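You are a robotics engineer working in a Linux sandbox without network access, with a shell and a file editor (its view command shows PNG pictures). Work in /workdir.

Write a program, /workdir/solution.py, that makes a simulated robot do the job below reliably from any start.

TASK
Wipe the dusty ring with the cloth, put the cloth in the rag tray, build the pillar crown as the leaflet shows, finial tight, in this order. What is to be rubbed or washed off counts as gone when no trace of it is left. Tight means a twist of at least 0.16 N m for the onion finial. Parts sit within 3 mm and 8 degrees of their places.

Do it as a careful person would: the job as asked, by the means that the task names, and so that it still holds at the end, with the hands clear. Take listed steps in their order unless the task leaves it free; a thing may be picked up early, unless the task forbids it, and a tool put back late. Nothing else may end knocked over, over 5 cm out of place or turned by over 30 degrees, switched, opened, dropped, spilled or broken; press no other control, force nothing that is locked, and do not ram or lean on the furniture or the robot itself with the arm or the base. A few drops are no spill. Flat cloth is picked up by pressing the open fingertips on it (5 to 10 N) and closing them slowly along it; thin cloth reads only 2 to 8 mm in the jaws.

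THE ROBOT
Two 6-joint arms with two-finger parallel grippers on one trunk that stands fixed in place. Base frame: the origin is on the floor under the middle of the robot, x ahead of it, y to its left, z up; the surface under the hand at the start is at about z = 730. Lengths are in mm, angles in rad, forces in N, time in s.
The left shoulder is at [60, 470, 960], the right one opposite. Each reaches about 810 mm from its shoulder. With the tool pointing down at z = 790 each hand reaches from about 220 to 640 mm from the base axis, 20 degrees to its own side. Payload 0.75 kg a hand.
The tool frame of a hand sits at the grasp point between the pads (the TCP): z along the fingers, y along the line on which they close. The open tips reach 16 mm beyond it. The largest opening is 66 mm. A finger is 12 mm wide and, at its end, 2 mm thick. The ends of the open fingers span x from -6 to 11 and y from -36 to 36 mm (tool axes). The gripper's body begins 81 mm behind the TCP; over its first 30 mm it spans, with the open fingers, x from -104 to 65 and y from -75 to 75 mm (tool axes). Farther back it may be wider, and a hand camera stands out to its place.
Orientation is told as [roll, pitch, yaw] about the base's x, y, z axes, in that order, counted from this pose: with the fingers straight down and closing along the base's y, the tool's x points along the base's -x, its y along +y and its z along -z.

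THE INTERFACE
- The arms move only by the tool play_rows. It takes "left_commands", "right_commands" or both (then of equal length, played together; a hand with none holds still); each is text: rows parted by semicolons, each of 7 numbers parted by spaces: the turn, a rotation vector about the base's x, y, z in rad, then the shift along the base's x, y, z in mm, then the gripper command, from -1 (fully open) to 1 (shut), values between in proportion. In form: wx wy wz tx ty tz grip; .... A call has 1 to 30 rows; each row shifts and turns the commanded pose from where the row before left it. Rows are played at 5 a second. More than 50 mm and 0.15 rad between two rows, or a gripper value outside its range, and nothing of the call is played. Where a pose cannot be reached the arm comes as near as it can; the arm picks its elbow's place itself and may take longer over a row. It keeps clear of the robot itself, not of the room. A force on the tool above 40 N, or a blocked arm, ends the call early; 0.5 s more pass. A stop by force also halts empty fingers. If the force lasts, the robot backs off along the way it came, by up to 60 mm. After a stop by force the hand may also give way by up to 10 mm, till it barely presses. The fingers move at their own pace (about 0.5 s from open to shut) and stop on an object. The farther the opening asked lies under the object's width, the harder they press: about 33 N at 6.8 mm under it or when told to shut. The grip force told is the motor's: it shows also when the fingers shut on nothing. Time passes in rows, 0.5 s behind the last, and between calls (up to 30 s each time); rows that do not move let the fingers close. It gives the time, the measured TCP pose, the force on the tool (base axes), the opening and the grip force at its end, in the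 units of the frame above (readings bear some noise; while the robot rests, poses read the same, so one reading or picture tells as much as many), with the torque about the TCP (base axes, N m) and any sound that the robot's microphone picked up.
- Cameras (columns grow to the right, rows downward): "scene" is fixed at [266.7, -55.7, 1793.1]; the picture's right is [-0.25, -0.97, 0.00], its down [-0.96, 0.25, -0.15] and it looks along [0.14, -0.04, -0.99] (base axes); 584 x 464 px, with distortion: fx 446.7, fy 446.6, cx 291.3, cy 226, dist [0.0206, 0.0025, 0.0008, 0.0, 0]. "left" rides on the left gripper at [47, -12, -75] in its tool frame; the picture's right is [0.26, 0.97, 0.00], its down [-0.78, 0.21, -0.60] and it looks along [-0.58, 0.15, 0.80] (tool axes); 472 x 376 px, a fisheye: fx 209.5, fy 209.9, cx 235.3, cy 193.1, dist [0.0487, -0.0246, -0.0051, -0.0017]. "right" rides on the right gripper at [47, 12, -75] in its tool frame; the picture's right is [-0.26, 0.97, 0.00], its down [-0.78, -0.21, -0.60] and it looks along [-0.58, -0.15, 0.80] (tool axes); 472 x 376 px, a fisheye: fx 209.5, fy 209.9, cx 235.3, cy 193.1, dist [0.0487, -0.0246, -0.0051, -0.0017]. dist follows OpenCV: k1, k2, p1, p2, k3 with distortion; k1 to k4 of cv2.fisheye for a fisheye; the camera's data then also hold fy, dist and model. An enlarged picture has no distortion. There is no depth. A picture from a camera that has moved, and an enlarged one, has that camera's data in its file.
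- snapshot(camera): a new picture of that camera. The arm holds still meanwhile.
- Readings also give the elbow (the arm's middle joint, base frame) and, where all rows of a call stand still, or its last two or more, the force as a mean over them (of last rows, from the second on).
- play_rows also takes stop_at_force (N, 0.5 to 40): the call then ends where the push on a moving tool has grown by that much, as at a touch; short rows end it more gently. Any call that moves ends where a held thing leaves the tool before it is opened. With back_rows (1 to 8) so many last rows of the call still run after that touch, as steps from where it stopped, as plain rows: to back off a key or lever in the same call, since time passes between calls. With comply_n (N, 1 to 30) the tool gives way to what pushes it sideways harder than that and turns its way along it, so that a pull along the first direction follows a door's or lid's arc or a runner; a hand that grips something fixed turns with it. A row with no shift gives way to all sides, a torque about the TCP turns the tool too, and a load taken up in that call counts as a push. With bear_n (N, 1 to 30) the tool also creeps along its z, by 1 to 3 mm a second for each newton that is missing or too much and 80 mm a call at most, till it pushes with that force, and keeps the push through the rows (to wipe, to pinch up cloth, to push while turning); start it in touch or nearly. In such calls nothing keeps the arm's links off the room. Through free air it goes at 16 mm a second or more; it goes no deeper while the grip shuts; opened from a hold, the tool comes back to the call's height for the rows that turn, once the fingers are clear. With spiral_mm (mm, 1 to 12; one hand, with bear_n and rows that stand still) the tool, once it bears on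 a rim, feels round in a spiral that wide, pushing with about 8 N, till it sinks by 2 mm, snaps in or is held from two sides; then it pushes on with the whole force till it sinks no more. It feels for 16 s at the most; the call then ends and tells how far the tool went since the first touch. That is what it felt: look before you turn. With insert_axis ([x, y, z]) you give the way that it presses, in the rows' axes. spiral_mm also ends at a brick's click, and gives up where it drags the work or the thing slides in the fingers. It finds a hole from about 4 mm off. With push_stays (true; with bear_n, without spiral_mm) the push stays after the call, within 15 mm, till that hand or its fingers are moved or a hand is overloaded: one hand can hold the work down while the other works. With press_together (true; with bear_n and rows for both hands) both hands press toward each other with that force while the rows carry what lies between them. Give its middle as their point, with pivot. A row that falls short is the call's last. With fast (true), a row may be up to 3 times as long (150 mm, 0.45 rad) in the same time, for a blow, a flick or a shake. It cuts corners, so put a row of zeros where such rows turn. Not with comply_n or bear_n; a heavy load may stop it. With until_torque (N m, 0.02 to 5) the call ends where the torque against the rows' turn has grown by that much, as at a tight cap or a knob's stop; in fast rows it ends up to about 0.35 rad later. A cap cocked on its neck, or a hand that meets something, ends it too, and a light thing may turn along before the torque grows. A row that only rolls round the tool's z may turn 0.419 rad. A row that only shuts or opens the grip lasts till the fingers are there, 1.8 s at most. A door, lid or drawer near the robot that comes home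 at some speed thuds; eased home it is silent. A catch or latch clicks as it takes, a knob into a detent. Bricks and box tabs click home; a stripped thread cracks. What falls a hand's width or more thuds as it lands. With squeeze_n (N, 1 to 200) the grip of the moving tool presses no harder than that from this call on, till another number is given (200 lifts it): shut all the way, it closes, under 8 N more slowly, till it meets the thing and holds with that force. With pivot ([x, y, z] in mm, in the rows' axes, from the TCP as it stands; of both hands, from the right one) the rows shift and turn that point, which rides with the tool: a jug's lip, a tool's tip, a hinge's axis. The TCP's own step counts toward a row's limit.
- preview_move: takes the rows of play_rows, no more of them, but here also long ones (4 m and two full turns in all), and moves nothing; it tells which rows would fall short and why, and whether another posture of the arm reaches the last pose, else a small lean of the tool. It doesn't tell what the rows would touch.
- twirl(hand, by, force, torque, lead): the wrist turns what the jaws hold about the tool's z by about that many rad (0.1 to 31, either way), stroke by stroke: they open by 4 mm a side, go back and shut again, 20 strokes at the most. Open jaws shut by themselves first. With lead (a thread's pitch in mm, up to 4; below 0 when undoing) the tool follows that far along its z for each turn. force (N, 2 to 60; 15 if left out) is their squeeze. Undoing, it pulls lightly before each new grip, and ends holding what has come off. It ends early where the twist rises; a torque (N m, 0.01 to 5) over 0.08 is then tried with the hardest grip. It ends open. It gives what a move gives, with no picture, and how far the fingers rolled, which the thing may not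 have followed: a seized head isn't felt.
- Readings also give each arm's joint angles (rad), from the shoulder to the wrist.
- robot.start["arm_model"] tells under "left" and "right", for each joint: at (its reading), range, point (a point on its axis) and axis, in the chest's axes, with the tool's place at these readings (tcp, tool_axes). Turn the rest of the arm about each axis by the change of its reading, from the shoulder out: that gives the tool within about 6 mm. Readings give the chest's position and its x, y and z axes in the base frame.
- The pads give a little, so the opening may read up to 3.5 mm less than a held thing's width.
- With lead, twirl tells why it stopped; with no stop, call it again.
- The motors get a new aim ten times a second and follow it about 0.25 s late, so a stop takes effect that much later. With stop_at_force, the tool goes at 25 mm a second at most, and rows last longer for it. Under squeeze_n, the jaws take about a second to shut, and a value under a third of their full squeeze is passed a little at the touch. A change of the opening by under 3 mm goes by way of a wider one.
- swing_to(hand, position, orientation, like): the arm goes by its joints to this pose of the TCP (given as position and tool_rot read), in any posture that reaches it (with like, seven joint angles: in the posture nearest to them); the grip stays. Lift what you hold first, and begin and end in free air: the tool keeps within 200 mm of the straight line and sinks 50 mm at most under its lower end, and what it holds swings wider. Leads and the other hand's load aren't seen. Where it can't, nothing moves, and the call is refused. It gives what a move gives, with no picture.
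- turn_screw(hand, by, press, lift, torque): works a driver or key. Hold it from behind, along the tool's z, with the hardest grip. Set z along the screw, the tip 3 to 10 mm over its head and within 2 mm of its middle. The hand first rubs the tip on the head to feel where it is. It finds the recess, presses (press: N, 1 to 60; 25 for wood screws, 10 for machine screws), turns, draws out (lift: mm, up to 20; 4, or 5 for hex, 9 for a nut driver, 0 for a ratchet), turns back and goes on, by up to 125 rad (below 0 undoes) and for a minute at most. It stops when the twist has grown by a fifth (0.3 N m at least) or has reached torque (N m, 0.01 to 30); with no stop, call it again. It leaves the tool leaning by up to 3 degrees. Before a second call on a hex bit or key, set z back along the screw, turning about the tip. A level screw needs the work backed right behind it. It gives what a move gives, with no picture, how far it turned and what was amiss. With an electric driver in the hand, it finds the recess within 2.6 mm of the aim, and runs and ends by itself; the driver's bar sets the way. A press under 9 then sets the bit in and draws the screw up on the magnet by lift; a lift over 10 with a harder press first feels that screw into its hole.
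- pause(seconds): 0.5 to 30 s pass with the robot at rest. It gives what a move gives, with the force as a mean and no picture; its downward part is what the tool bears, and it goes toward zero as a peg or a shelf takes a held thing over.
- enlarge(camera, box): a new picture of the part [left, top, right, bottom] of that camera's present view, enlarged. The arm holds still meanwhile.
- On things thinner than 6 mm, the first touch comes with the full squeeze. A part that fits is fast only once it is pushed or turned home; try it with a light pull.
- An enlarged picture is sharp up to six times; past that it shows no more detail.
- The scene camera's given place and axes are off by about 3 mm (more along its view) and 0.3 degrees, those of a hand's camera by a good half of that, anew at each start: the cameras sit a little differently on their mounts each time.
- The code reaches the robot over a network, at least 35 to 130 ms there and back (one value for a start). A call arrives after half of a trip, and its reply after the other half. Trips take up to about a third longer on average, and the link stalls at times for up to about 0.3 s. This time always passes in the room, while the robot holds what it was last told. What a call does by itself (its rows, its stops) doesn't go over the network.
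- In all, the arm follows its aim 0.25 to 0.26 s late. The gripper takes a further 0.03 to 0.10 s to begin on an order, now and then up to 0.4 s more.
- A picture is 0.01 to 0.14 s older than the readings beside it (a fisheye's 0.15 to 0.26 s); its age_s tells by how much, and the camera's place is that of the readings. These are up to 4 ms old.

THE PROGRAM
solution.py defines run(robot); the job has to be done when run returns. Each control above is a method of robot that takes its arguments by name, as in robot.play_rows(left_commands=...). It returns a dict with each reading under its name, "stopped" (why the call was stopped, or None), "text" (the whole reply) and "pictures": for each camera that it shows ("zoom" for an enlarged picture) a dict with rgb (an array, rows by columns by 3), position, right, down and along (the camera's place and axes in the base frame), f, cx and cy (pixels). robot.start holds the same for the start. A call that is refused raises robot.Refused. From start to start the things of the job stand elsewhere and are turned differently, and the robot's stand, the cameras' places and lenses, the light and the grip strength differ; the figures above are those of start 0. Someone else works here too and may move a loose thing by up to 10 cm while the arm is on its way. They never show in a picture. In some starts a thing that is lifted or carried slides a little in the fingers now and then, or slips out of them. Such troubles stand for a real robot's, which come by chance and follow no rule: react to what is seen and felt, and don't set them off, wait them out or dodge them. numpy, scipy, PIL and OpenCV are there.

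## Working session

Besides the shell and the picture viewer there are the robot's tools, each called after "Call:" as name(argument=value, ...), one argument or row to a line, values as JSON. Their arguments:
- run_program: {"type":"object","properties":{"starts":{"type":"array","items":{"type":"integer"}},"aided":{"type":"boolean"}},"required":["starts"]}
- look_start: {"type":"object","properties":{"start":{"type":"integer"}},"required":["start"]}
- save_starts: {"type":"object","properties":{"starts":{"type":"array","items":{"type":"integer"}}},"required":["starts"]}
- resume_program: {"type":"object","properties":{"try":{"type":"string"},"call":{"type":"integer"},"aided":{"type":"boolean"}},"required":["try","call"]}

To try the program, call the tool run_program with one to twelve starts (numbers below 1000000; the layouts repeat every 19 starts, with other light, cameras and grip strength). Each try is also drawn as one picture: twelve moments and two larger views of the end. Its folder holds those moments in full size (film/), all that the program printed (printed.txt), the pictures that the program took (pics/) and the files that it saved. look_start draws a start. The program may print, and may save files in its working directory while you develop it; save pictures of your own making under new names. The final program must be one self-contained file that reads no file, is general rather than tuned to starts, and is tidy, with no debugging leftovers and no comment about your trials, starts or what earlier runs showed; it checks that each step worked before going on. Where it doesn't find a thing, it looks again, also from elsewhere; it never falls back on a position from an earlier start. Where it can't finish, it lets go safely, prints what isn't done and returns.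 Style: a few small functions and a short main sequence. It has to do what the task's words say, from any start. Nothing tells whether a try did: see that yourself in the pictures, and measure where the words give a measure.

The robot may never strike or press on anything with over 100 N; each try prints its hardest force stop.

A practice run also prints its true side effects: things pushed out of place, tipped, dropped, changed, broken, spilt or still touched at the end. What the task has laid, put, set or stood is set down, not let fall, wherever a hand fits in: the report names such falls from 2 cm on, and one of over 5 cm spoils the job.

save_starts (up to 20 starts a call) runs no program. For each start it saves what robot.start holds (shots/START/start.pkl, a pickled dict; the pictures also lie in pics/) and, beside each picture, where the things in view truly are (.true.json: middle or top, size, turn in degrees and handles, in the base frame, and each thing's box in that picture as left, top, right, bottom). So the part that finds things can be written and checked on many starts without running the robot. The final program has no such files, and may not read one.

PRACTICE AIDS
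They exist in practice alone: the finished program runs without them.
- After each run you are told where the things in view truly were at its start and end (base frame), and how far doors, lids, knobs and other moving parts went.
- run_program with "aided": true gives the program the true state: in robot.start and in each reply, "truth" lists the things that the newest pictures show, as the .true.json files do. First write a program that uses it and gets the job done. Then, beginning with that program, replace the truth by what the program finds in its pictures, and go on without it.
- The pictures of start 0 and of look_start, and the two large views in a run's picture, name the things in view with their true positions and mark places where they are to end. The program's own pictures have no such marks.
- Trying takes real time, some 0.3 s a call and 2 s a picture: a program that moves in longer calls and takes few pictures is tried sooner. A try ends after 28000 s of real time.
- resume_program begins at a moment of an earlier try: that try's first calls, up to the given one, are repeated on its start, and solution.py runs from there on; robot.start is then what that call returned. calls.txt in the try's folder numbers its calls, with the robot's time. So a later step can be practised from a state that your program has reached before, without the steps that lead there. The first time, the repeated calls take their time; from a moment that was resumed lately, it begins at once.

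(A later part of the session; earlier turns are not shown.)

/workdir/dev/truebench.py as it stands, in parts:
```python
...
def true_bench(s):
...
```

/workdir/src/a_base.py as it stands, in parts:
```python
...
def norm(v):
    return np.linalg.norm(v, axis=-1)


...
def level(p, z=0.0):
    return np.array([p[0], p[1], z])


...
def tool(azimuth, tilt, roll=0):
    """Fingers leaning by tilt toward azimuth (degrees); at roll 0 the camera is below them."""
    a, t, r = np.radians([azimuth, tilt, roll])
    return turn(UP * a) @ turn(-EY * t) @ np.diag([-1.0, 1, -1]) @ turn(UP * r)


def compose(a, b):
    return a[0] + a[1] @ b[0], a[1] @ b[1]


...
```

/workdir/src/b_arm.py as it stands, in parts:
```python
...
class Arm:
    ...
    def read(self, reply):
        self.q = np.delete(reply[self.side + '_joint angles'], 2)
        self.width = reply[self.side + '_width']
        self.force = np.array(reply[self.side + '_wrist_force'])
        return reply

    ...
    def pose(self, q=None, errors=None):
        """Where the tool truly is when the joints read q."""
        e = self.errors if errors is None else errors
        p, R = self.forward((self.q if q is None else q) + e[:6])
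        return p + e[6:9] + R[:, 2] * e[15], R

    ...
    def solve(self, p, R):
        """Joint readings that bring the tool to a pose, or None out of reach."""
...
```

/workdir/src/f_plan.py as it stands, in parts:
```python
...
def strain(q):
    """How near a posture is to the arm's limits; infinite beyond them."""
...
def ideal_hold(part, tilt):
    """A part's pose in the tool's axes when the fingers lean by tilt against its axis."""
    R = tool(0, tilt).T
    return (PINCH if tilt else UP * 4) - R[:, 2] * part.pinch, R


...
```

```bash
cd /workdir && cat src/e_survey.py src/f_plan.py
```

```text
# ---------------------------------------------------------------- the bench and what is on it

PARK = np.array([-0.7, -0.3, 2.0, 0, 1.4, 0])
LOOKOUTS = np.array([[0.15, -0.4, 2.28, 0.86, 0.74, 1.74], [0.59, -0.22, 2.06, 0.0, 1.13, 0.24],
                     [0.23, 0.42, 1.43, 0.91, 1.7, -0.19], [0.69, 0.36, 1.26, 0.0, 1.49, -2.1],
                     [1.3, 0.38, 1.42, -1.09, 1.3, -1.07]])
CELL = 2.5
MAP = np.stack(np.meshgrid(np.arange(120, 800, CELL), np.arange(-700, 700, CELL), [0.0], indexing='ij'), -1)[:, :, 0]
Block = namedtuple('Block', 'centre size yaw radius top')


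def gap_to(block, points):
    """Level distance of points from a rounded block, negative inside."""
    d = np.abs(((points - block.centre) @ turn(UP * block.yaw))[..., :2]) - np.array(block.size) / 2
    return norm(np.maximum(d, 0)) + np.minimum(d.max(-1), 0) - block.radius


def box_corners(block, bottom):
    flat = corners(level(block.centre), np.add(block.size, 2 * block.radius), block.yaw)
    return np.vstack([flat + UP * bottom, flat + UP * block.top])


class Part:
    """A piece of the crown. Its pose is in the base frame, or in the tool frame of its holder."""

    def __init__(self, name, solid, pinch):
        self.name, self.solid, self.pinch = name, solid, pinch
        self.pose = self.holder = None
        self.fitted = False

    def block(self):
        p, R = self.pose
        lean = norm(R[:2, 2])
        top = max(p[2], p[2] + R[2, 2] * self.solid.height) + lean * self.solid.radius
        return Block(p + R[:, 2] * self.solid.height / 2, (0, 0), 0, self.solid.radius + lean * self.solid.height / 2, top)


class Bench:
    """The robot's arms and all that it knows of the table."""

    def __init__(self, robot):
        self.robot = robot
        self.left, self.right = self.arms = Arm(robot, 'left'), Arm(robot, 'right')
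        self.rings = [Part('dusty ring', WIDE_RING, 10), Part('first band', BAND, 10), Part('globe', GLOBE, 22),
                      Part('second band', BAND, 10), Part('bright ring', NARROW_RING, 10)]
        self.finial = Part('finial', FINIAL, 31)
        self.parts = self.rings + [self.finial]
        self.board = self.tray = self.plate = self.cloth = self.cloth_holder = self.scene_pose = None
        self.wiped = self.cloth_taken = False

    def loose(self):
        return [part for part in self.parts if not part.fitted and not part.holder]

    def load(self, arm):
        """Points round what a hand holds, in its tool axes."""
        cloth = [cuboid((-85, 85), (-35, 35), (0, 70))] * (self.cloth_holder is arm)
        return cloth + [place_points(part.pose, part.solid.hull) for part in self.parts if part.holder is arm]

    def stack_height(self):
        return 10 + sum(part.solid.height for part in self.rings if part.fitted)

    def column(self):
        """The pillar, and what sits on it."""
        pillar = Block(self.plate.centre, (0, 0), 0, 12.5, BOARD + 149)
        return [pillar] + [part.block() for part in self.parts if part.fitted]

    def zoom(self, views, place, radius):
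        place = level(place, BOARD + 15)
        view = min(views, key=lambda v: norm(level(v.eye - place)) + 1000 * (not v.shows(v.project(place))))
        return view.enlarge(self.robot, place, radius)


def overhead(views, z):
    """The map of the table in the colours of the nearest view that shows each place at height z; black if none does."""
    colours, nearest = np.zeros(MAP.shape), np.full(MAP.shape[:2], np.inf)
    for view in views:
        u, distance = view.project(MAP + UP * z), norm(MAP - level(view.eye))
        better = view.shows(u) & (distance < nearest)
        colours[better], nearest[better] = sample(view.smooth, u[better]) * 300 / view.exposure(), distance[better]
    return colours


def tint(colours, a, b):
    return (colours[..., a] - colours[..., b]) / (colours.sum(-1) + 40)


def disc(diameter):
    return cv2.getStructuringElement(cv2.MORPH_ELLIPSE, (int(diameter / CELL) | 1,) * 2)


def best_cover(votes, size, yaws, top):
    """The mean vote under the best placed rectangle of that size on the map, and the rectangle."""
    around, found = grid(norm(size) // (2 * CELL) * CELL, CELL, EY, EX), []
    for yaw in np.radians(yaws):
        inside = np.float32(gap_to(Block(np.zeros(3), size, yaw, 0, top), around) < 0).reshape(int(len(around) ** 0.5), -1)
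        cover = cv2.filter2D(np.float32(votes), -1, inside / inside.sum(), borderType=cv2.BORDER_CONSTANT)
        cover = cv2.GaussianBlur(cover, (0, 0), 2)
        found.append((cover.max(), Block(MAP.reshape(-1, 3)[cover.argmax()], size, yaw, 0, top)))
    return max(found, key=lambda f: f[0])


def find_board(bench, scene):
    """Fit the board's outline; its known size also corrects the scene camera's pose."""
    colours = overhead([scene], BOARD)
    rough = best_cover(1.0 * (tint(colours, 1, 0) > 0.015) - (tint(colours, 0, 1) > 0.04), BOARD_SIZE, range(70, 111, 2), BOARD)[1]

    def camera(x):
        return scene.eye + x[3:6], turn(x[6:]) @ scene.axes

    def pixels(x, view, points):
        return view.project(level(rough.centre + x[:3], BOARD) + points @ turn(UP * (rough.yaw + x[2])).T, camera(x))

    x, share = match([scene], lambda x, view: polygon(corners(np.zeros(3), BOARD_SIZE, 0), 60), pixels,
                     [20, 20, 0.05, 1, 1, 4, 0.003, 0.003, 0.001], [12, 8, 4, 2, 2], View.board_edges)
    if share > 0.25:
        bench.board = Block(level(rough.centre + x[:3]), BOARD_SIZE, rough.yaw + x[2], 0, BOARD)
        bench.scene_pose = camera(x)


def find_tray(bench, views):
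    share, tray = best_cover(tint(overhead(views, BOARD + 20), 1, 2) > 0.14, TRAY_SIZE, range(0, 90, 2), BOARD + 25)
    return tray if share > 0.6 else None


def find_cloth(bench, views):
    colours = overhead(views, TABLE + 15)
    outside = gap_to(bench.board, MAP)
    near = (outside > 0) & (outside < 350) & (np.abs(MAP[..., 0] - bench.board.centre[0]) < BOARD_SIZE[1] / 2 + 20)
    wood = np.median(colours[near & (colours.sum(-1) > 150) & (outside < 200)], 0)
    pale = np.uint8(near & (colours[..., 2] > 1.3 * wood[2]) & (colours[..., 0] > 0.9 * wood[0]))
    pale = cv2.morphologyEx(cv2.morphologyEx(pale, cv2.MORPH_CLOSE, disc(25)), cv2.MORPH_OPEN, disc(30))
    labels = cv2.connectedComponents(pale)[1]
    patch = MAP[labels == 1 + np.bincount(labels.ravel(), minlength=2)[1:].argmax()]
    if len(patch) * CELL ** 2 < 8000:
        return None
    _, size, degrees = cv2.minAreaRect(np.float32(patch[:, :2]))
    return Block(patch.mean(0), size, np.radians(degrees), 0, TABLE + 40)


def find_plate(bench, views):
    colours = overhead(views, BOARD + 10)
    grey = (tint(colours, 1, 0) < 0.015) & (tint(colours, 0, 2) < 0.11) & (colours.sum(-1) > 0) & (gap_to(bench.board, MAP) < 0)
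    rough = best_cover(grey, PLATE_SIZE, range(0, 90, 10), BOARD + 10)[1].centre
    view, shifts = bench.zoom(views, rough, 115), grid(30, 1.5, EX, EY)

    def rim(yaw):
        return polygon(corners(level(rough, BOARD + 9), np.subtract(PLATE_SIZE, 2), yaw), 16)

    pillar = posed_outline(pillar_above(bench.stack_height()), (level(rough, BOARD), np.eye(3)), view.eye)
    yaws = np.radians(np.arange(0, 90, 2))
    scores = np.array([evidence(view, *rim(yaw), shifts)[0] for yaw in yaws]) + evidence(view, *pillar, shifts)[0]
    yaw, shift = np.unravel_index(scores.argmax(), scores.shape)
    return Block(rough + shifts[shift], PLATE_SIZE, yaws[yaw], 0, BOARD + 10) if scores.max() > 12 else None


def odd_spots(bench, views, count):
    """Places on and beside the board that have neither its colour nor the table's."""
    colours = overhead(views, BOARD + 15)
    outside, warmth = gap_to(bench.board, MAP), tint(colours, 0, 2)
    near = (colours.sum(-1) > 0) & (outside < 130) & (np.abs(MAP[..., 0] - bench.board.centre[0]) < BOARD_SIZE[1] / 2 - 4)
    wooden = np.abs(warmth - np.median(warmth[near & (outside > 20)])) < 0.06
    odd, spots = near & (tint(colours, 1, 0) < 0.015) & ~(wooden & (outside > -12)), []
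    while len(spots) < count:
        cover = cv2.GaussianBlur(cv2.filter2D(np.float32(odd), -1, np.float32(disc(42)) / disc(42).sum()), (0, 0), 3)
        if cover.max() < 0.16:
            break
        spots.append(MAP.reshape(-1, 3)[cover.argmax()])
        odd &= norm(MAP - spots[-1]) > 46
    return spots


def rest_poses(bench, solid, place):
    """The ways in which a part may stand near a place: on the board, on the table, or tilted over the edge."""
    outside = gap_to(bench.board, place)
    poses = [(level(place, z), np.eye(3)) for z, fits in ((BOARD, outside < 15), (TABLE, outside > 5)) if fits]
    if -15 < outside < 45:
        outward = unit(np.array([gap_to(bench.board, place + d) - outside for d in np.eye(3)]))
        poses += [(level(place, TABLE + solid.radius * np.sin(a)), turn(np.cross(UP, outward) * a)) for a in (0.28, 0.42)]
    return poses


def finish_of(view, pose):
    """What the part at a pose seems to be covered with: brass, dust or bare steel."""
    colours = sample(view.smooth, view.project(place_points(pose, np.array([heading(a) * 16 + UP * 18 for a in range(0, 360, 15)]))))
    if np.median(tint(colours, 0, 2)) > 0.17:
        return 'brass'
    return 'dust' if np.median(colours.sum(1)) > 1.35 * view.exposure() else 'steel'


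def find_parts(bench, views, parts):
    """Tell parts apart by fitting each one's shape at each odd spot."""
    finishes = {BAND: 'brass', WIDE_RING: 'steel' if bench.wiped else 'dust'}
    sightings, merits = [], []
    for spot in odd_spots(bench, views, len(parts) + 3):
        view = bench.zoom(views, spot, 85)
        fits = {solid: locate(view, solid, rest_poses(bench, solid, spot), grid(24, 1.2, EX, EY), [2, 2, 1, 0.03, 0.03, 0.03], tries=2)
                for solid in {part.solid for part in parts}}
        finish = finish_of(view, max(fits.values(), key=lambda fit: fit.quality).pose)
        sightings.append(fits)
        merits.append([fits[part.solid].quality - 0.12 * (finish != finishes.get(part.solid, 'steel')) for part in parts])
    if merits:
        for i, j in zip(*linear_sum_assignment(np.maximum(merits, 0.2), maximize=True)):
            if merits[i][j] > 0.25:
                parts[j].pose = sightings[i][parts[j].solid].pose


def calibrate(bench, arm):
    """Find the arm's joint offsets and its camera's seat from pictures of the board."""
    readings = {}
    for q in [*LOOKOUTS, overview(arm)]:
        arm.swing(q)
        readings[arm.look()] = arm.q
    arm.swing(PARK)
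    rim = polygon(box_corners(bench.board, BOARD)[:4], 40)
    spread = np.r_[[0.04] * 6, [6.0] * 3, [1.0] * 3, [0.003] * 3, 3.0]
    arm.errors, share = match(list(readings), lambda x, view: rim,
                              lambda x, view, points: view.project(points, arm.camera(readings[view], x)),
                              spread, [40, 30, 20, 10, 5, 3, 2], View.board_edges)
    if share < 0.3:
        raise Trouble('the %s camera does not make out the board' % arm.side)


def overview(arm, x=380, y=170):
    """A posture from which the hand's camera sees its side of the table."""
    return arm.solve(np.array([x, y * arm.sign, 1080]), tool(0, 0))


def past_hand(bench, arm):
    """The hand camera's view without the fingers and what they hold."""
    view = arm.look()
    for points in fingers(arm.width) + bench.load(arm):
        view.hide(place_points(arm.pose(), points), 2)
    return view


def viewpoints(bench):
    """Views of the whole table, from one place after another."""
    for spot in ((380, 170), None, (440, 330), (320, 130)):
        for arm in bench.arms:
            arm.opening = 0
            arm.swing(overview(arm, *spot) if spot else PARK)
        if spot:
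            yield [past_hand(bench, arm) for arm in bench.arms]
        else:
            yield [View(bench.robot.snapshot(camera='scene')['pictures']['scene'], bench.scene_pose)]


def survey(bench):
    """Find everything on the table anew."""
    bench.tray = bench.plate = bench.cloth = None
    for part in bench.loose():
        part.pose = None
    for views in viewpoints(bench):
        bench.tray = bench.tray or find_tray(bench, views)
        bench.plate = bench.plate or find_plate(bench, views)
        bench.cloth = None if bench.cloth_taken else bench.cloth or find_cloth(bench, views)
        if not (bench.tray and bench.plate and (bench.cloth or bench.cloth_taken)):
            continue
        known = [bench.tray._replace(radius=7), bench.plate._replace(radius=3), *bench.column()]
        known += [part.block() for part in bench.loose() if part.pose] + ([bench.cloth._replace(radius=5)] if bench.cloth else [])
        for view in views:
            for block in known:
                view.hide(box_corners(block, BOARD))
        missing = [part for part in bench.loose() if not part.pose]
        if missing:
            find_parts(bench, views, missing)
        if all(part.pose for part in bench.loose()):
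            return
    raise Trouble('not everything on the table is in sight')

# ---------------------------------------------------------------- finding room for the hands

Stance = namedtuple('Stance', 'cost arm hold rotation')
BUILD_TILTS, ANY_TILTS = (45, 41, 50), (0, 20, 35, 50)


def obstacles(bench, skip=None):
    behind = bench.board.centre + EX * (BOARD_SIZE[1] / 2 + 200)
    leaflet = [Block(behind + EX * back, (400, 2000), 0, 0, top) for back, top in ((25, 800), (45, 900), (75, 1000))]
    trunk = Block(np.zeros(3), (400, 1400), 0, 0, 845)
    parts = [part.block() for part in bench.loose() if part.pose and part is not skip]
    return [block for block in (trunk, *leaflet, bench.tray, bench.cloth, bench.plate, *bench.column(), *parts) if block]


def clearance(blocks, points):
    return min(np.maximum(gap_to(block, points), points[:, 2] - block.top).min() for block in blocks)


def strain(q):
    """How near a posture is to the arm's limits; infinite beyond them."""
    if q is None:
        return np.inf
    span = (UPPER_ARM + FOREARM) * np.cos((q[2] - ELBOW_BEND) / 2)
    if span > 580 or q[2] > 2.9 or not 0.33 < q[4] < 2.1 or abs(q[3]) > 2.5 or abs(q[5]) > 2.9:
        return np.inf
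    return (max(span - 510, 0) / 25) ** 2 + (max(0.65 - q[4], 0) / 0.2) ** 2 + (q[3] / 1.1) ** 2 + (q[5] / 2) ** 2


def ideal_hold(part, tilt):
    """A part's pose in the tool's axes when the fingers lean by tilt against its axis."""
    R = tool(0, tilt).T
    return (PINCH if tilt else UP * 4) - R[:, 2] * part.pinch, R


def opening_for(part):
    return min(2 * part.solid.radius + 18, WIDE_OPEN)


def aim(stance, pose):
    """The tool's pose, turned about as in a stance, with which the held part has that pose."""
    R = align(stance.rotation @ stance.hold[1][:, 2], pose[1][:, 2]) @ stance.rotation
    return pose[0] - R @ stance.hold[0], R


def best_stance(bench, arm, pose, holds, opening, blocks, rise=50, yaws=range(0, 360, 10)):
    """The easiest way for a hand to be at a part that has this pose, and to rise from there."""
    best, hand = Stance(np.inf, arm, None, None), np.vstack(fingers(opening) + PALM)
    for rank, hold in enumerate(holds):
        for yaw in np.radians(yaws):
            p, R = compose((pose[0], pose[1] @ turn(UP * yaw)), invert(hold))
            q = arm.solve(p, R)
            cost = 0.3 * rank + max(strain(q), strain(arm.solve(p + pose[1][:, 2] * rise, R)))
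            if cost < best.cost:
                points = arm.body(q, hand)
                room = clearance(blocks, points)
                if room > 5 and clearance([bench.board], points) > 0 and points[:, 2].min() > TABLE:
                    best = min(best, Stance(cost + (max(20 - room, 0) / 6) ** 2, arm, hold, R), key=lambda s: s.cost)
    return best


def grasp_for(bench, arm, part, tilts, pose=None):
    holds = [ideal_hold(part, tilt) for tilt in tilts]
    return best_stance(bench, arm, pose or part.pose, holds, opening_for(part), obstacles(bench, part))


def travel(bench, arm, goal):
    """Take an arm to a posture, arching over whatever stands between."""
    if goal is None:
        raise Trouble('out of reach of the %s hand' % arm.side)
    blocks = obstacles(bench) + [bench.board._replace(radius=300)]
    hand = np.vstack(fingers(max(arm.opening, arm.width)) + PALM + bench.load(arm))

    def room(path):
        return np.array([clearance(blocks, arm.body(q, hand)) for q in path])

    def shortfall(path):
        gone = np.cumsum(norm(np.diff([arm.pose(q)[0] for q in [arm.q, *path]], axis=0)))
        ends = room([arm.q, goal]) - 2
        needed = np.minimum(25, np.minimum(ends[0] + 0.2 * gone, ends[1] + 0.2 * (gone[-1] - gone)))
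        return max(0, (needed - room(path)).max())

    def route(lift, step=1):
        stops = [arm.q, *(raised(arm, q, lift) for q in (arm.q, goal)), goal]
        return [q for a, b in zip(stops, stops[1:]) if norm(a - b) > 1e-3 for q in arm.joint_path(a, b, step)] or [goal]

    arm.follow(route(min((0, 840, 880, 920, 960, 1000, 1050), key=lambda lift: shortfall(route(lift, 0.4)))))


def raised(arm, q, height):
    """A posture with the tool above its place at q, at least at that height, drawn in where the arm is too short."""
    p, R = arm.pose(q)
    if p[2] >= height:
        return q
    inward = unit(level(arm.shoulder - p))
    postures = [arm.solve(level(p, height) + inward * d, R) for d in (0, 15, 30, 50, -30)]
    return next((found for found in postures if strain(found) < max(strain(q) + 1, 6)), q - np.eye(6)[1] * (height - p[2]) / 500)


def take_turn(bench, arm):
    """Clear the way for one arm by parking the other."""
    for other in bench.arms:
        if other is not arm and np.abs(other.q - PARK).max() > 0.1:
            travel(bench, other, PARK)
```

```bash
cd /workdir && cat src/g_handle.py src/h_build.py; for f in harness.py z4.py ov.py load.py truebench.py mk.sh; do echo "--- $f"; cat dev/$f; done
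```

```text
# ---------------------------------------------------------------- picking and placing

def upright(place, z=BOARD):
    return level(place, z), np.eye(3)


def along(pose, distance):
    """A pose shifted along its own z."""
    return pose[0] + pose[1][:, 2] * distance, pose[1]


def sight(view, name, solid, pose, reach, lean=0.01):
    """The exact pose of something that is expected within reach of a pose."""
    guesses = [(pose[0] + UP * dz, pose[1]) for dz in (0, -3, 3)[:1 + 2 * (reach > 5)]]
    found = locate(view, solid, guesses, grid(reach, 0.7, EX, EY), [2, 2, 2, lean, lean, lean])
    if found.quality < 0.2:
        raise Trouble('the %s is not where it was' % name)
    return found.pose


def check_hold(part, view, reach=6):
    """See how a part now sits between the fingers."""
    arm = part.holder
    p, R = compose(arm.pose(), part.pose)
    axes, pinch = arm.pose()[1], p + R[:, 2] * part.pinch
    swings = [turn(axes[:, 1] * a) for a in np.array([0, -0.02, 0.02]) * reach]
    found = locate(view, part.solid, [(pinch + S @ (p - pinch), S @ R) for S in swings],
                   grid(reach, 0.7, axes[:, 0], axes[:, 2]), [2, 1.5, 2, 0.02, 0.1, 0.02], axes)
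    if found.quality < 0.2 or arm.width < 25:
        raise Trouble('the %s has slipped' % part.name)
    part.pose = compose(invert(arm.pose()), found.pose)


def close_on(part, stance, rise):
    """From above a part: look, go down round it and close the fingers."""
    arm, lean = stance.arm, 0.01 if part.pose[1][2, 2] > 0.99 else 0.06
    pose = sight(arm.look(), part.name, part.solid, part.pose, 16, lean)
    arm.move(*aim(stance, along(pose, rise - 8)), within=1.5)
    arm.move(*aim(stance, pose), step=8, within=1.5)
    part.pose = pose
    arm.grip(0)
    if not 1.4 * part.solid.radius < arm.width < 2 * part.solid.radius + 3:
        raise Trouble('the fingers did not close on the %s' % part.name)
    part.pose, part.holder = compose(invert(arm.pose()), pose), arm


def pick(bench, part, stance):
    arm, rise = stance.arm, part.solid.height + 22
    take_turn(bench, arm)
    arm.opening = opening_for(part)
    travel(bench, arm, arm.solve(*aim(stance, along(part.pose, rise))))
    close_on(part, stance, rise)
    arm.move(arm.pose()[0] + UP * 25, step=10)
    check_hold(part, arm.look())


def let_go(part, pose, rise):
    arm = part.holder
    arm.grip(opening_for(part))
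    part.pose, part.holder = pose, None
    arm.move(arm.pose()[0] + UP * rise, step=12)


def set_down(bench, part, place):
    arm, pose = part.holder, upright(place)
    stance = best_stance(bench, arm, pose, [part.pose], opening_for(part), obstacles(bench))
    if stance.hold is None:
        raise Trouble('no room to set the %s down' % part.name)
    travel(bench, arm, arm.solve(*aim(stance, along(pose, 25))))
    check_hold(part, arm.look())
    stance = stance._replace(hold=part.pose)
    arm.move(*aim(stance, along(pose, -1)), step=6)
    let_go(part, pose, part.solid.height + 20)


def free_places(bench, part, avoid=()):
    """Places on the board with room for a part, the roomiest first."""
    places = bench.board.centre + grid(280, 20, EX, EY)
    room = np.min([gap_to(block, places) for block in [*obstacles(bench, part), *avoid]], 0) - part.solid.radius
    fits = (room > 20) & (gap_to(bench.board, places) < -part.solid.radius - 12)
    return places[fits][np.argsort(-room[fits])]


def relay(bench, part, taker, tilts, avoid=()):
    """Carry a part to the place from which taker can best pick it up with one of these tilts."""
    grasps = [grasp_for(bench, arm, part, [tilt]) for arm in bench.arms for tilt in ANY_TILTS]
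    places = [(grasp_for(bench, taker, part, tilts[:1], upright(place)).cost, place) for place in free_places(bench, part, avoid)[::2]]
    best = np.inf, None, None
    for later, place in sorted(places, key=lambda p: p[0]):
        for grasp in grasps:
            if later + grasp.cost < best[0]:
                drop = best_stance(bench, grasp.arm, upright(place), [grasp.hold], opening_for(part), obstacles(bench, part))
                best = min(best, (later + grasp.cost + drop.cost, grasp, place), key=lambda plan: plan[0])
    if best[1] is None:
        raise Trouble('the %s is out of reach' % part.name)
    pick(bench, part, best[1])
    set_down(bench, part, best[2])


def fetch(bench, part, arm, tilts):
    """Get a part into a hand, by way of another place if need be."""
    if grasp_for(bench, arm, part, tilts).cost > 9:
        relay(bench, part, arm, tilts)
    stance = grasp_for(bench, arm, part, tilts)
    if stance.hold is None:
        raise Trouble('no room to grasp the %s' % part.name)
    pick(bench, part, stance)

# ---------------------------------------------------------------- building

PILLAR_TOP, STUD_TOP = 136, 149


def sight_pillar(bench, view, foot, reach):
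    return sight(view, 'pillar', pillar_above(bench.stack_height()), foot, reach, 0.005)


def centre_over_pillar(bench, part, stance, heights):
    """Bring the held part in line with the pillar, looking at both from each height; returns the pillar's foot."""
    arm, foot, reach = part.holder, upright(bench.plate.centre), 14
    for height in heights:
        view = arm.look()
        check_hold(part, view, 3 if reach < 5 else 6)
        view.hide(place_points(compose(arm.pose(), part.pose), part.solid.hull))
        foot, reach, stance = sight_pillar(bench, view, foot, reach), 2, stance._replace(hold=part.pose)
        p, R = aim(stance, along(foot, height))
        if norm(arm.pose()[0] - p) < 0.7:
            break
        arm.move(p, R, step=8, within=0.5)
    bench.plate = bench.plate._replace(centre=level(foot[0]))
    return foot, stance


def thread(bench, part):
    """Lower the held part over the pillar to its seat."""
    arm, seat = part.holder, bench.stack_height()
    blocks = [block for block in obstacles(bench) if norm(level(block.centre - bench.plate.centre)) > 5]
    stance = best_stance(bench, arm, upright(bench.plate.centre, BOARD + seat), [part.pose], opening_for(part), blocks, STUD_TOP + 15 - seat)
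    if stance.hold is None:
        raise Trouble('the pillar is out of reach')
    travel(bench, arm, arm.solve(*aim(stance, upright(bench.plate.centre, BOARD + STUD_TOP + 15))))
    foot, stance = centre_over_pillar(bench, part, stance, [PILLAR_TOP + 5] * 3)
    for height, step in ((PILLAR_TOP - part.solid.bore - 12, 4), (seat + 1.5, 7)):
        p, R = aim(stance, along(foot, max(height, seat + 1.5)))
        arm.move(p, R, step)
        if arm.pose()[0][2] > p[2] + 5:
            raise Trouble('the %s does not go down the pillar' % part.name)
    let_go(part, along(foot, seat), part.solid.height + 15)
    part.fitted = True

--- harness.py
# ---- dev harness
import pickle,time,os,traceback
np.set_printoptions(precision=1,suppress=True,linewidth=200)
class Rec:
    def __init__(s,r): s.r=r; s.start=r.start; s.log=[]; s.t=0; s.truth=[]
    def __getattr__(s,n):
        def f(**k):
            o=getattr(s.r,n)(**k)
            s.log.append((n,k,o)); s.t=o.get('t',s.t)
            if o.get('truth') and 'pictures' in o and o['pictures']: s.truth=o['truth']
            if o.get('stopped'): say('STOP',o['stopped'])
            if n in('twirl',): say(o['text'][:400])
            return o
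        return f
RB=[None]; DEPTH=[0]; T0=time.time()
def say(*a):
    open('log.txt','a').write('%4d %5.0f '%(len(RB[0].log),RB[0].t)+'  '*DEPTH[0]+' '.join(str(x) for x in a)+'\n')
def _overlay(view,solid,pose,tag):
    im=cv2.resize(view.rgb[...,::-1].astype(np.uint8),None,fx=2,fy=2,interpolation=cv2.INTER_CUBIC)
    for u in view.project(posed_outline(solid,pose,view.eye)[0]):
        if view.shows(u): cv2.circle(im,(int(round(u[0]*2+.5)),int(round(u[1]*2+.5))),1,(255,0,255),-1)
    cv2.imwrite('ov_%03d_%s.jpg'%(len(RB[0].log),tag),im)
_locate=locate
def locate(view,solid,guesses,*a,**k):
    r=_locate(view,solid,guesses,*a,**k)
    if view.fisheye or k.get('tries',3)!=2:
        tag='r%dh%d'%(solid.radius,solid.height)
        ax=r.pose[1][:,2]
        say('fit',tag,'q%.2f'%r.quality,r.pose[0],'moved',r.pose[0]-guesses[0][0],'lean',np.degrees(ax[:2])); _overlay(view,solid,r.pose,tag)
    return r
def _wrap(name):
    g=globals()[name]
    def f(*a,**k):
        say(name,*[getattr(x,'name',None) or getattr(x,'side',None) or ('cost %.1f %s tilt %.0f az %.0f'%(x.cost,x.arm.side,angle(x.rotation[:,2],-UP),np.degrees(np.arctan2(-x.rotation[1,0],-x.rotation[0,0]))) if isinstance(x,Stance) else x if isinstance(x,(np.ndarray,int,float)) else '') for x in a[1:]]); DEPTH[0]+=1
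        try: return g(*a,**k)
        except Trouble as e: say('TROUBLE',e); raise
        finally: DEPTH[0]-=1
    globals()[name]=f
for _n in 'survey calibrate pick set_down relay thread slide_plate wipe pick_cloth stow_cloth flip screw recover'.split():
    if _n in globals(): _wrap(_n)
_move=Arm.move
def _mv(self,p,R=None,step=20,within=None):
    n=len(RB[0].log); _move(self,p,R,step,within); say('move',self.side[0],p,'err',self.pose()[0]-p,'calls',len(RB[0].log)-n,'F',self.force,'w',self.width)
Arm.move=_mv
def dev(robot,main):
    RB[0]=robot=Rec(robot)
    try: main(robot)
    except Trouble as e: print('TROUBLE',e)
    except Exception: traceback.print_exc()
    finally: pickle.dump((robot.start,robot.log),open('rec.pkl','wb')); say('end; real %.0f s'%(time.time()-T0))
def begin(robot):
    b=Bench(robot); find_board(b,View(robot.start['pictures']['scene'])); b.right.swing(PARK)
    for a in b.arms: calibrate(b,a)
    survey(b); return b
--- z4.py
def main(robot):
    b=begin(robot)
    for part in b.rings:
        fetch(b,part,b.left,BUILD_TILTS); thread(b,part)
    travel(b,b.left,PARK)
def run(robot): dev(robot,main)
--- ov.py
import sys,cv2,glob,numpy as np
# usage: ov.py dir cols scale x0 y0 x1 y1 patterns...
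d=sys.argv[1]; cols=int(sys.argv[2]); sc=float(sys.argv[3]); x0,y0,x1,y1=map(int,sys.argv[4:8]); ims=[]
for p in sys.argv[8:]:
    for f in sorted(glob.glob(f'{d}/ov_{p}*')):
        im=cv2.imread(f)[y0:y1,x0:x1].copy(); cv2.putText(im,f.split('ov_')[1][:-4],(4,18),0,0.6,(0,255,255),2); ims.append(im)
H=max(i.shape[0] for i in ims);W=max(i.shape[1] for i in ims); S=np.zeros((-(-len(ims)//cols)*H,cols*W,3),np.uint8)
for k,i in enumerate(ims): S[k//cols*H:k//cols*H+i.shape[0],k%cols*W:k%cols*W+i.shape[1]]=i
cv2.imwrite('/tmp/a.png',cv2.resize(S,None,fx=sc,fy=sc,interpolation=cv2.INTER_AREA))
--- load.py
import glob,pickle,json,sys,os
os.chdir('/workdir')
for f in sorted(glob.glob('src/[a-y]_*.py')): exec(compile(open(f).read(),f,'exec'))
np.set_printoptions(precision=2, suppress=True, linewidth=170)
class Fake:
    def __init__(s,n): s.start=pickle.load(open(f'shots/{n}/start.pkl','rb'))
def truth_at(s):
    t={}
    for c in ['scene','left','right']:
        for th in json.load(open(f'shots/{s%19}/pics/000_{c}.true.json'))['things']:
            if 'centre' in th: t[(th['name'],tuple(th['centre']))]=th
    return list(t.values())
def draw(v,P,s=2,col=(255,0,255),im=None,pose=None):
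    if im is None: im=cv2.resize(v.rgb[...,::-1].astype(np.uint8),None,fx=s,fy=s,interpolation=cv2.INTER_CUBIC)
    for u in v.project(np.reshape(P,(-1,3)),pose):
        if np.abs(u).max()<3000: cv2.circle(im,(int(round((u[0]+.5)*s-.5)),int(round((u[1]+.5)*s-.5))),1 if s>1.5 else 0,col,-1)
    return im
def sheet(ims,cols,out='/tmp/a.png',sc=1):
    H=max(i.shape[0] for i in ims);W=max(i.shape[1] for i in ims); S=np.zeros((-(-len(ims)//cols)*H,cols*W,3),np.uint8)
    for k,i in enumerate(ims): S[k//cols*H:k//cols*H+i.shape[0],k%cols*W:k%cols*W+i.shape[1]]=i
    cv2.imwrite(out,cv2.resize(S,None,fx=sc,fy=sc,interpolation=cv2.INTER_AREA))
class Replay:
    def __init__(s,d):
        s.start,s.log=pickle.load(open(d+'/rec.pkl','rb'))
    def snapshot(s,camera): return s.log[0][2]
    def enlarge(s,camera,box): return min((l for l in s.log if l[0]=='enlarge'),key=lambda l:np.abs(np.subtract(l[1]['box'],box)).sum())[2]
class Replay2:
    """replays a full call log; enlarge returns the nearest recorded box of that camera"""
    def __init__(s,d):
        s.start,s.log=pickle.load(open(d+'/rec.pkl','rb')); s.seq=[l for l in s.log if l[0]!='enlarge']
    def enlarge(s,camera,box): return min((l for l in s.log if l[0]=='enlarge' and l[1]['camera']==camera),key=lambda l:np.abs(np.subtract(l[1]['box'],box)).sum())[2]
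    def __getattr__(s,n):
        def f(**k):
            if not s.seq: raise Trouble('log ended')
            l=s.seq.pop(0); assert l[0]==n,(l[0],n); return l[2]
        return f
--- truebench.py
exec(open('/workdir/dev/load.py').read())
import time
def true_bench(s):
    b=Bench(Fake(s)); T=truth_at(s); g=lambda n:[t for t in T if n in t['name']]
    B={}
    for k in [s]+[x for x in range(300,360) if x%19==s]:
        for c in ['scene','left','right']:
            for th in json.load(open(f'shots/{k}/pics/000_{c}.true.json'))['things']:
                if 'centre' in th: B.setdefault(th['name'],{})[tuple(th['centre'])]=th
    g=lambda n:[t for k in B if n in k for t in B[k].values()]
    yaw=lambda t:np.radians(t.get('turn',t.get('yaw_deg',t.get('turn_deg',0))))
    t=g('board')[0]; b.board=Block(level(t['centre']),BOARD_SIZE,np.pi/2,0,BOARD)
    t=g('tray')[0]; b.tray=Block(level(t['centre']),TRAY_SIZE,yaw(t),0,767)
    t=g('plate')[0]; b.plate=Block(level(t['centre']),PLATE_SIZE,yaw(t),0,752)
    t=g('cloth')[0]; b.cloth=Block(level(t['centre']),(170,170),0,0,770)
    for p,t in zip(b.parts,[g('dusty')[0],g('band')[0],g('globe')[0],g('band')[-1],g('bright')[0],g('finial')[0]]): p.pose=upright(t['centre'])
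    return b
if __name__=='__main__':
  print(truth_at(0)[0])
  for s in range(19):
    b=true_bench(s); o=[]; t0=time.time()
    for p in b.rings:
        st=grasp_for(b,b.left,p,BUILD_TILTS); o.append('%4.1f'%st.cost)
        if p is b.rings[4]: o.append('R%4.1f'%grasp_for(b,b.right,p,BUILD_TILTS).cost)
        seat=b.stack_height()
        blocks = [block for block in obstacles(b,p) if norm(level(block.centre - b.plate.centre)) > 5]
        st=best_stance(b,b.left,upright(b.plate.centre,BOARD+seat),[st.hold or ideal_hold(p,45)],opening_for(p),blocks,164-seat); o.append('(%4.1f)'%st.cost)
        p.fitted=True; p.pose=upright(b.plate.centre,BOARD+seat)
    print(s,round(norm(level(b.plate.centre-b.left.shoulder))),*o,'fin R %.1f'%grasp_for(b,b.right,b.finial,ANY_TILTS).cost,round(time.time()-t0,1))
--- mk.sh
#!/bin/bash
cat /workdir/src/[a-y]_*.py "$@" > /workdir/solution.py
```

View /workdir/start0/pics/000_scene.png

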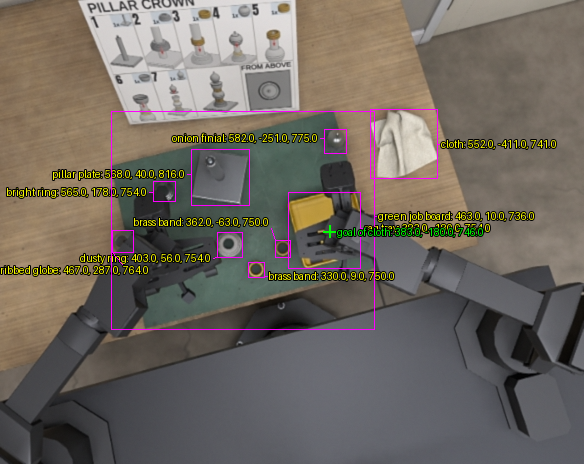

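```bash
cd /workdir && cat > /tmp/t1.py <<'E'
exec(open('/workdir/dev/truebench.py').read().split("if __name__")[0])
b=true_bench(0); L,R=b.arms
hold=ideal_hold(b.rings[0],45)
for P in ([380,0,950],[380,0,900],[400,30,900]):
  for az,t,r in ((-90,90,180),(-70,90,180),(-60,80,180),(-60,90,180),(-50,70,180),(-60,70,180),(-45,60,180),(-60,90,150),(-60,90,210)):
    q=L.solve(np.array(P,float),tool(az,t,r)); ring=compose((np.array(P,float),tool(az,t,r)),hold)
    ax=ring[1][:,2]; y=tool(az,t,r)[:,1]
    o=[]
    for s in (1,-1):
        Y=np.cross(ax,y)*s; RR=np.array([np.cross(Y,ax),Y,ax]).T
        qr=R.solve(ring[0],RR); o+= [qr, round(strain(qr),1)]
    print(P,az,t,r,q,round(strain(q),1),'ax',ax,*o)
for s in range(19):
    b=true_bench(s); print(s,'tray',b.tray.centre[:2],round(norm(level(b.tray.centre-R.shoulder))),round(np.degrees(b.tray.yaw)),'plate',b.plate.centre[:2],'board',b.board.centre[:2],'cloth',b.cloth.centre[:2],'fin',b.finial.pose[0][:2])
E
python3 /tmp/t1.py; cat dev/e3.py dev/e2.py | head -60; cat solution.py
```

```text
[380, 0, 950] -90 90 180 [0.7  0.6  1.81 2.13 1.13 0.6 ] 3.8 ax [-0.    0.71 -0.71] [0.77 0.39 1.57 0.82 0.76 0.28] 0.6 [ 0.77  0.39  1.57  0.82  0.76 -2.86] 2.6
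[380, 0, 950] -70 90 180 [0.84 0.52 1.99 2.68 0.99 0.27] inf ax [-0.24  0.66 -0.71] [0.71 0.54 1.32 0.83 1.12 0.04] 0.6 [ 0.71  0.54  1.32  0.83  1.12 -3.1 ] inf
[380, 0, 950] -60 80 180 [0.93 0.41 2.01 2.96 0.68 0.12] inf ax [-0.41  0.71 -0.57] [ 0.65  0.65  1.22  1.    1.3  -0.18] 1.4 [0.65 0.65 1.22 1.   1.3  2.96] inf
[380, 0, 950] -60 90 180 [0.93 0.5  2.03 3.   0.96 0.08] inf ax [-0.35  0.61 -0.71] [ 0.7   0.64  1.15  0.81  1.3  -0.03] 1.9 [0.7  0.64 1.15 0.81 1.3  3.11] inf
[380, 0, 950] -50 70 180 [ 1.02  0.36  1.95 -2.78  0.41 -0.28] inf ax [-0.58  0.69 -0.42] [ 0.61  0.82  1.02  1.13  1.53 -0.29] 4.3 [0.61 0.82 1.02 1.13 1.53 2.86] 6.3
[380, 0, 950] -60 70 180 [0.94 0.35 1.96 2.87 0.4  0.21] inf ax [-0.45  0.78 -0.42] [ 0.61  0.69  1.27  1.19  1.33 -0.33] 1.4 [0.61 0.69 1.27 1.19 1.33 2.81] 3.3
[380, 0, 950] -45 60 180 [ 1.05  0.34  1.85 -1.89  0.24 -1.11] inf ax [-0.68  0.68 -0.26] [ 0.6   0.96  0.89  1.27  1.68 -0.31] 7.2 [0.6  0.96 0.89 1.27 1.68 2.83] 9.1
[380, 0, 950] -60 90 150 [0.93 0.5  2.03 3.   0.96 0.6 ] inf ax [-0.66  0.44 -0.61] None inf None inf
[380, 0, 950] -60 90 210 [ 0.93  0.5   2.03  3.    0.96 -0.44] inf ax [-0.05  0.79 -0.61] [ 0.72  0.41  1.61  1.07  0.79 -0.69] 1.1 [0.72 0.41 1.61 1.07 0.79 2.46] 2.5
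[380, 0, 900] -90 90 180 [0.7  0.73 1.79 2.17 1.19 0.5 ] 4.0 ax [-0.    0.71 -0.71] [0.77 0.46 1.63 0.95 0.67 0.12] 0.7 [ 0.77  0.46  1.63  0.95  0.67 -3.02] inf
[380, 0, 900] -70 90 180 [0.84 0.66 1.97 2.71 1.1  0.21] inf ax [-0.24  0.66 -0.71] [ 0.71  0.6   1.39  0.88  1.03 -0.07] 0.6 [0.71 0.6  1.39 0.88 1.03 3.07] inf
[380, 0, 900] -60 80 180 [0.93 0.55 2.01 2.99 0.82 0.09] inf ax [-0.41  0.71 -0.57] [ 0.65  0.72  1.28  1.04  1.23 -0.29] 1.1 [0.65 0.72 1.28 1.04 1.23 2.85] 3.1
[380, 0, 900] -60 90 180 [0.93 0.64 2.01 3.01 1.08 0.06] inf ax [-0.35  0.61 -0.71] [ 0.7   0.69  1.22  0.84  1.21 -0.13] 1.1 [0.7  0.69 1.22 0.84 1.21 3.01] inf
[380, 0, 900] -50 70 180 [ 1.02  0.48  1.97 -2.87  0.54 -0.19] inf ax [-0.58  0.69 -0.42] [ 0.61  0.89  1.06  1.14  1.48 -0.39] 3.7 [0.61 0.89 1.06 1.14 1.48 2.76] 5.5
[380, 0, 900] -60 70 180 [0.94 0.47 1.98 2.94 0.54 0.14] inf ax [-0.45  0.78 -0.42] [ 0.61  0.77  1.31  1.22  1.29 -0.44] 1.3 [0.61 0.77 1.31 1.22 1.29 2.71] 3.1
[380, 0, 900] -45 60 180 [ 1.05  0.44  1.89 -2.31  0.32 -0.67] inf ax [-0.68  0.68 -0.26] [ 0.6   1.04  0.9   1.26  1.65 -0.41] 6.9 [0.6  1.04 0.9  1.26 1.65 2.74] 8.7
[380, 0, 900] -60 90 150 [0.93 0.64 2.01 3.01 1.08 0.58] inf ax [-0.66  0.44 -0.61] [0.67 1.1  0.5  0.88 1.8  0.46] inf [ 0.67  1.1   0.5   0.88  1.8  -2.68] inf
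[380, 0, 900] -60 90 210 [ 0.93  0.64  2.01  3.01  1.08 -0.46] inf ax [-0.05  0.79 -0.61] [ 0.72  0.49  1.66  1.2   0.73 -0.86] 1.4 [0.72 0.49 1.66 1.2  0.73 2.28] 2.5
[400, 30, 900] -90 90 180 [0.62 0.72 1.8  2.09 1.23 0.52] 3.7 ax [-0.    0.71 -0.71] [0.79 0.57 1.45 0.87 0.71 0.23] 0.6 [ 0.79  0.57  1.45  0.87  0.71 -2.91] inf
[400, 30, 900] -70 90 180 [0.75 0.64 2.   2.61 1.13 0.24] inf ax [-0.24  0.66 -0.71] [0.73 0.72 1.17 0.84 1.08 0.03] 1.7 [ 0.73  0.72  1.17  0.84  1.08 -3.11] inf
[400, 30, 900] -60 80 180 [0.84 0.53 2.05 2.87 0.85 0.15] inf ax [-0.41  0.71 -0.57] [ 0.67  0.85  1.03  1.01  1.28 -0.18] 3.9 [0.67 0.85 1.03 1.01 1.28 2.96] inf
[400, 30, 900] -60 90 180 [0.84 0.63 2.05 2.91 1.12 0.1 ] inf ax [-0.35  0.61 -0.71] [ 0.71  0.83  0.96  0.81  1.28 -0.03] 4.9 [0.71 0.83 0.96 0.81 1.28 3.11] inf
[400, 30, 900] -50 70 180 [ 0.93  0.45  2.03 -3.03  0.56 -0.07] inf ax [-0.58  0.69 -0.42] [ 0.64  1.06  0.74  1.13  1.53 -0.23] inf [0.64 1.06 0.74 1.13 1.53 2.91] inf
[400, 30, 900] -60 70 180 [0.85 0.45 2.02 2.79 0.58 0.23] inf ax [-0.45  0.78 -0.42] [ 0.64  0.89  1.07  1.2   1.31 -0.32] 3.6 [0.64 0.89 1.07 1.2  1.31 2.83] 5.6
[400, 30, 900] -45 60 180 [ 0.97  0.4   1.95 -2.57  0.3  -0.45] inf ax [-0.68  0.68 -0.26] [ 0.62  1.28  0.41  1.29  1.7  -0.16] inf [0.62 1.28 0.41 1.29 1.7  2.98] inf
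[400, 30, 900] -60 90 150 [0.84 0.63 2.05 2.91 1.12 0.63] inf ax [-0.66  0.44 -0.61] None inf None inf
[400, 30, 900] -60 90 210 [ 0.84  0.63  2.05  2.91  1.12 -0.42] inf ax [-0.05  0.79 -0.61] [ 0.74  0.59  1.48  1.12  0.75 -0.74] 1.2 [0.74 0.59 1.48 1.12 0.75 2.4 ] 2.5
0 tray [ 383. -180.] 434 0 plate [568.  40.] board [463.  10.] cloth [ 552. -411.] fin [ 582. -251.]
1 tray [378.  15.] 580 0 plate [551.  28.] board [463. 109.] cloth [ 552. -311.] fin [ 590. -121.]
2 tray [333. -30.] 518 0 plate [525. 112.] board [413. 160.] cloth [ 502. -261.] fin [481. -30.]
3 tray [ 383. -180.] 434 0 plate [ 598. -131.] board [463.  10.] cloth [ 552. -411.] fin [ 532. -245.]
4 tray [333. -80.] 476 0 plate [503.  80.] board [413. 110.] cloth [ 502. -311.] fin [ 563. -113.]
5 tray [451. -90.] 545 0 plate [574. 216.] board [457.  84.] cloth [ 552. -311.] fin [608. -55.]
6 tray [376. -89.] 495 0 plate [570.  52.] board [457. 101.] cloth [ 552. -311.] fin [ 588. -121.]
7 tray [ 383. -180.] 434 0 plate [ 554. -110.] board [463.  10.] cloth [ 552. -411.] fin [349. -46.]
8 tray [365.  45.] 599 0 plate [554. 134.] board [455. 155.] cloth [ 552. -261.] fin [512. -89.]
9 tray [ 366. -118.] 466 0 plate [569. -79.] board [457.  16.] cloth [ 552. -411.] fin [ 520. -221.]
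10 tray [ 333. -180.] 398 0 plate [546. -89.] board [413.  10.] cloth [ 502. -411.] fin [ 539. -227.]
11 tray [ 376. -164.] 440 0 plate [558. -24.] board [460.  25.] cloth [ 552. -411.] fin [ 621. -220.]
12 tray [ 439. -176.] 480 0 plate [571.  65.] board [465.  19.] cloth [ 552. -411.] fin [ 606. -174.]
13 tray [390. -51.] 533 0 plate [596. 143.] board [461. 117.] cloth [ 552. -311.] fin [ 616. -111.]
14 tray [333. -30.] 518 0 plate [473. 144.] board [413. 160.] cloth [ 502. -261.] fin [592. 229.]
15 tray [383. -80.] 506 0 plate [580.  73.] board [463. 110.] cloth [ 552. -311.] fin [ 597. -187.]
16 tray [ 383. -180.] 434 0 plate [553. -20.] board [463.  10.] cloth [ 552. -411.] fin [ 542. -133.]
17 tray [384. -90.] 499 0 plate [599. 107.] board [463.  60.] cloth [ 552. -361.] fin [ 606. -120.]
18 tray [383. -80.] 506 0 plate [569. 166.] board [463. 110.] cloth [ 552. -311.] fin [555. -69.]
def run(robot):
    L=Arm(robot,'left'); A=Arm(robot,'right')
    A.jgo([300,-400,1000],tool(15,0))
    T=[t for t in robot.start['truth'] if t['name'] in('dusty ring','bright ring','ribbed globe','onion finial','brass band','pillar plate')]
    seen=set()
    for t in T:
        if t['name'] in seen: continue
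        seen.add(t['name'])
        c=np.array(t['centre']); az=azim('left',c); u=np.array([np.cos(np.radians(az)),np.sin(np.radians(az)),0])
        if t['name']=='pillar plate': c[2]=880
        print(t['name'],c,az)
        L.go([L.p[0],L.p[1],960])
        for tilt,off,up in[(0,0,75),(22,25,45)]:
            p=c-u*off+[0,0,up]
            R=tool(az,tilt)
            q=ik('left',p,R)
            if q is None or q[4]<0.25: print('skip',q); continue
            if tilt==0: L.jgo([p[0],p[1],960],R)
            L.go(p,R,it=2); L.show()
            cam=robot.snapshot(camera='left')['pictures']['left']
            zoom(robot,'left',c,45,cam)
    pickle.dump(LOG,open('log.pkl','wb'))
def calib(robot,A,T):
    c=robot.snapshot(camera=A.side)['pictures'][A.side]; P,Tn=world(T)
    x,e,f=icp(c,lambda x:(moved(c,x),P,Tn),np.zeros(6),[16,14,12,10,8,6,4,3,2,2],prior=np.array([.05,.05,.05,2,2,2]))
    dR=rv(x[3:]); dp=c['position']+x[:3]+dR@(A.p-c['position'])-A.p
    print('calib',A.side,dp,np.degrees(x[3:]),e,f)
    return dp,dR
def run(robot):
    L=Arm(robot,'left'); A=Arm(robot,'right'); T=[t for t in robot.start['truth'] if 'centre' in t]
    ring=things(robot.start,'dusty ring')[0]; cl=things(robot.start,'cloth')[0]
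    L.jgo([330,250,1000],tool(-40,0)); R1=tool(azim('right',ring),0)
    A.jgo([ring[0],ring[1],900],R1); A.go([ring[0],ring[1],820],R1,it=2)
    dp,dR=calib(robot,A,T)
    A.by([0,0,150])
    L.jgo([ring[0]-40,ring[1]+200,900],tool(-80,20)); L.show()
    zoom(robot,'left',ring,45); zoom(robot,'scene',ring,45)
    R=tool(azim('right',cl),0)
    A.jgo([cl[0],cl[1],950],R); A.go([cl[0],cl[1],760],R); A.show()
    r=A.play([[0,0,0,0,0,0,-1]]*8,bear_n=6); A.show('bear')
    r=A.play([[0,0,0,0,0,0,g] for g in np.linspace(-1,1,8)],bear_n=6); A.grip=1; A.show('shut')
    A.by([0,0,230]); A.show()
    A.jgo([ring[0],ring[1],920],R1); A.show()
    A.go(np.array([ring[0],ring[1],830])-dp,dR.T@R1,it=2); A.show()
    A.go(np.array([ring[0],ring[1],795])-dp,dR.T@R1,it=1); A.show()
    A.play([[0,0,0,0,0,0,1]]*10,bear_n=4); A.show('bear')
    zoom(robot,'left',[ring[0],ring[1],770],90)
    A.play([[0,0,s*.3,0,0,0,1] for s in [1]*4+[-1]*8+[1]*8+[-1]*4],bear_n=4); A.show('rub')
    zoom(robot,'left',[ring[0],ring[1],770],90)
    A.by([0,0,150]); A.by([0,-150,0])
    zoom(robot,'left',ring,45); zoom(robot,'scene',ring,45)
def run(robot):
    z='0 0 0 0 0 0 1'
    r=robot.play_rows(left_commands='0 0 0 0 0 8 1;0 0 0 0 0 4 1;'+z); print(r['left_position'],r['left_wrist_force'],r['t'])
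    r=robot.play_rows(left_commands=';'.join([z]*5),bear_n=6,spiral_mm=4,insert_axis=[0,0,-1]); print(r['text'][:600])
    robot.snapshot(camera='left')
    robot.enlarge(camera='left',box=[150,60,330,240])
```

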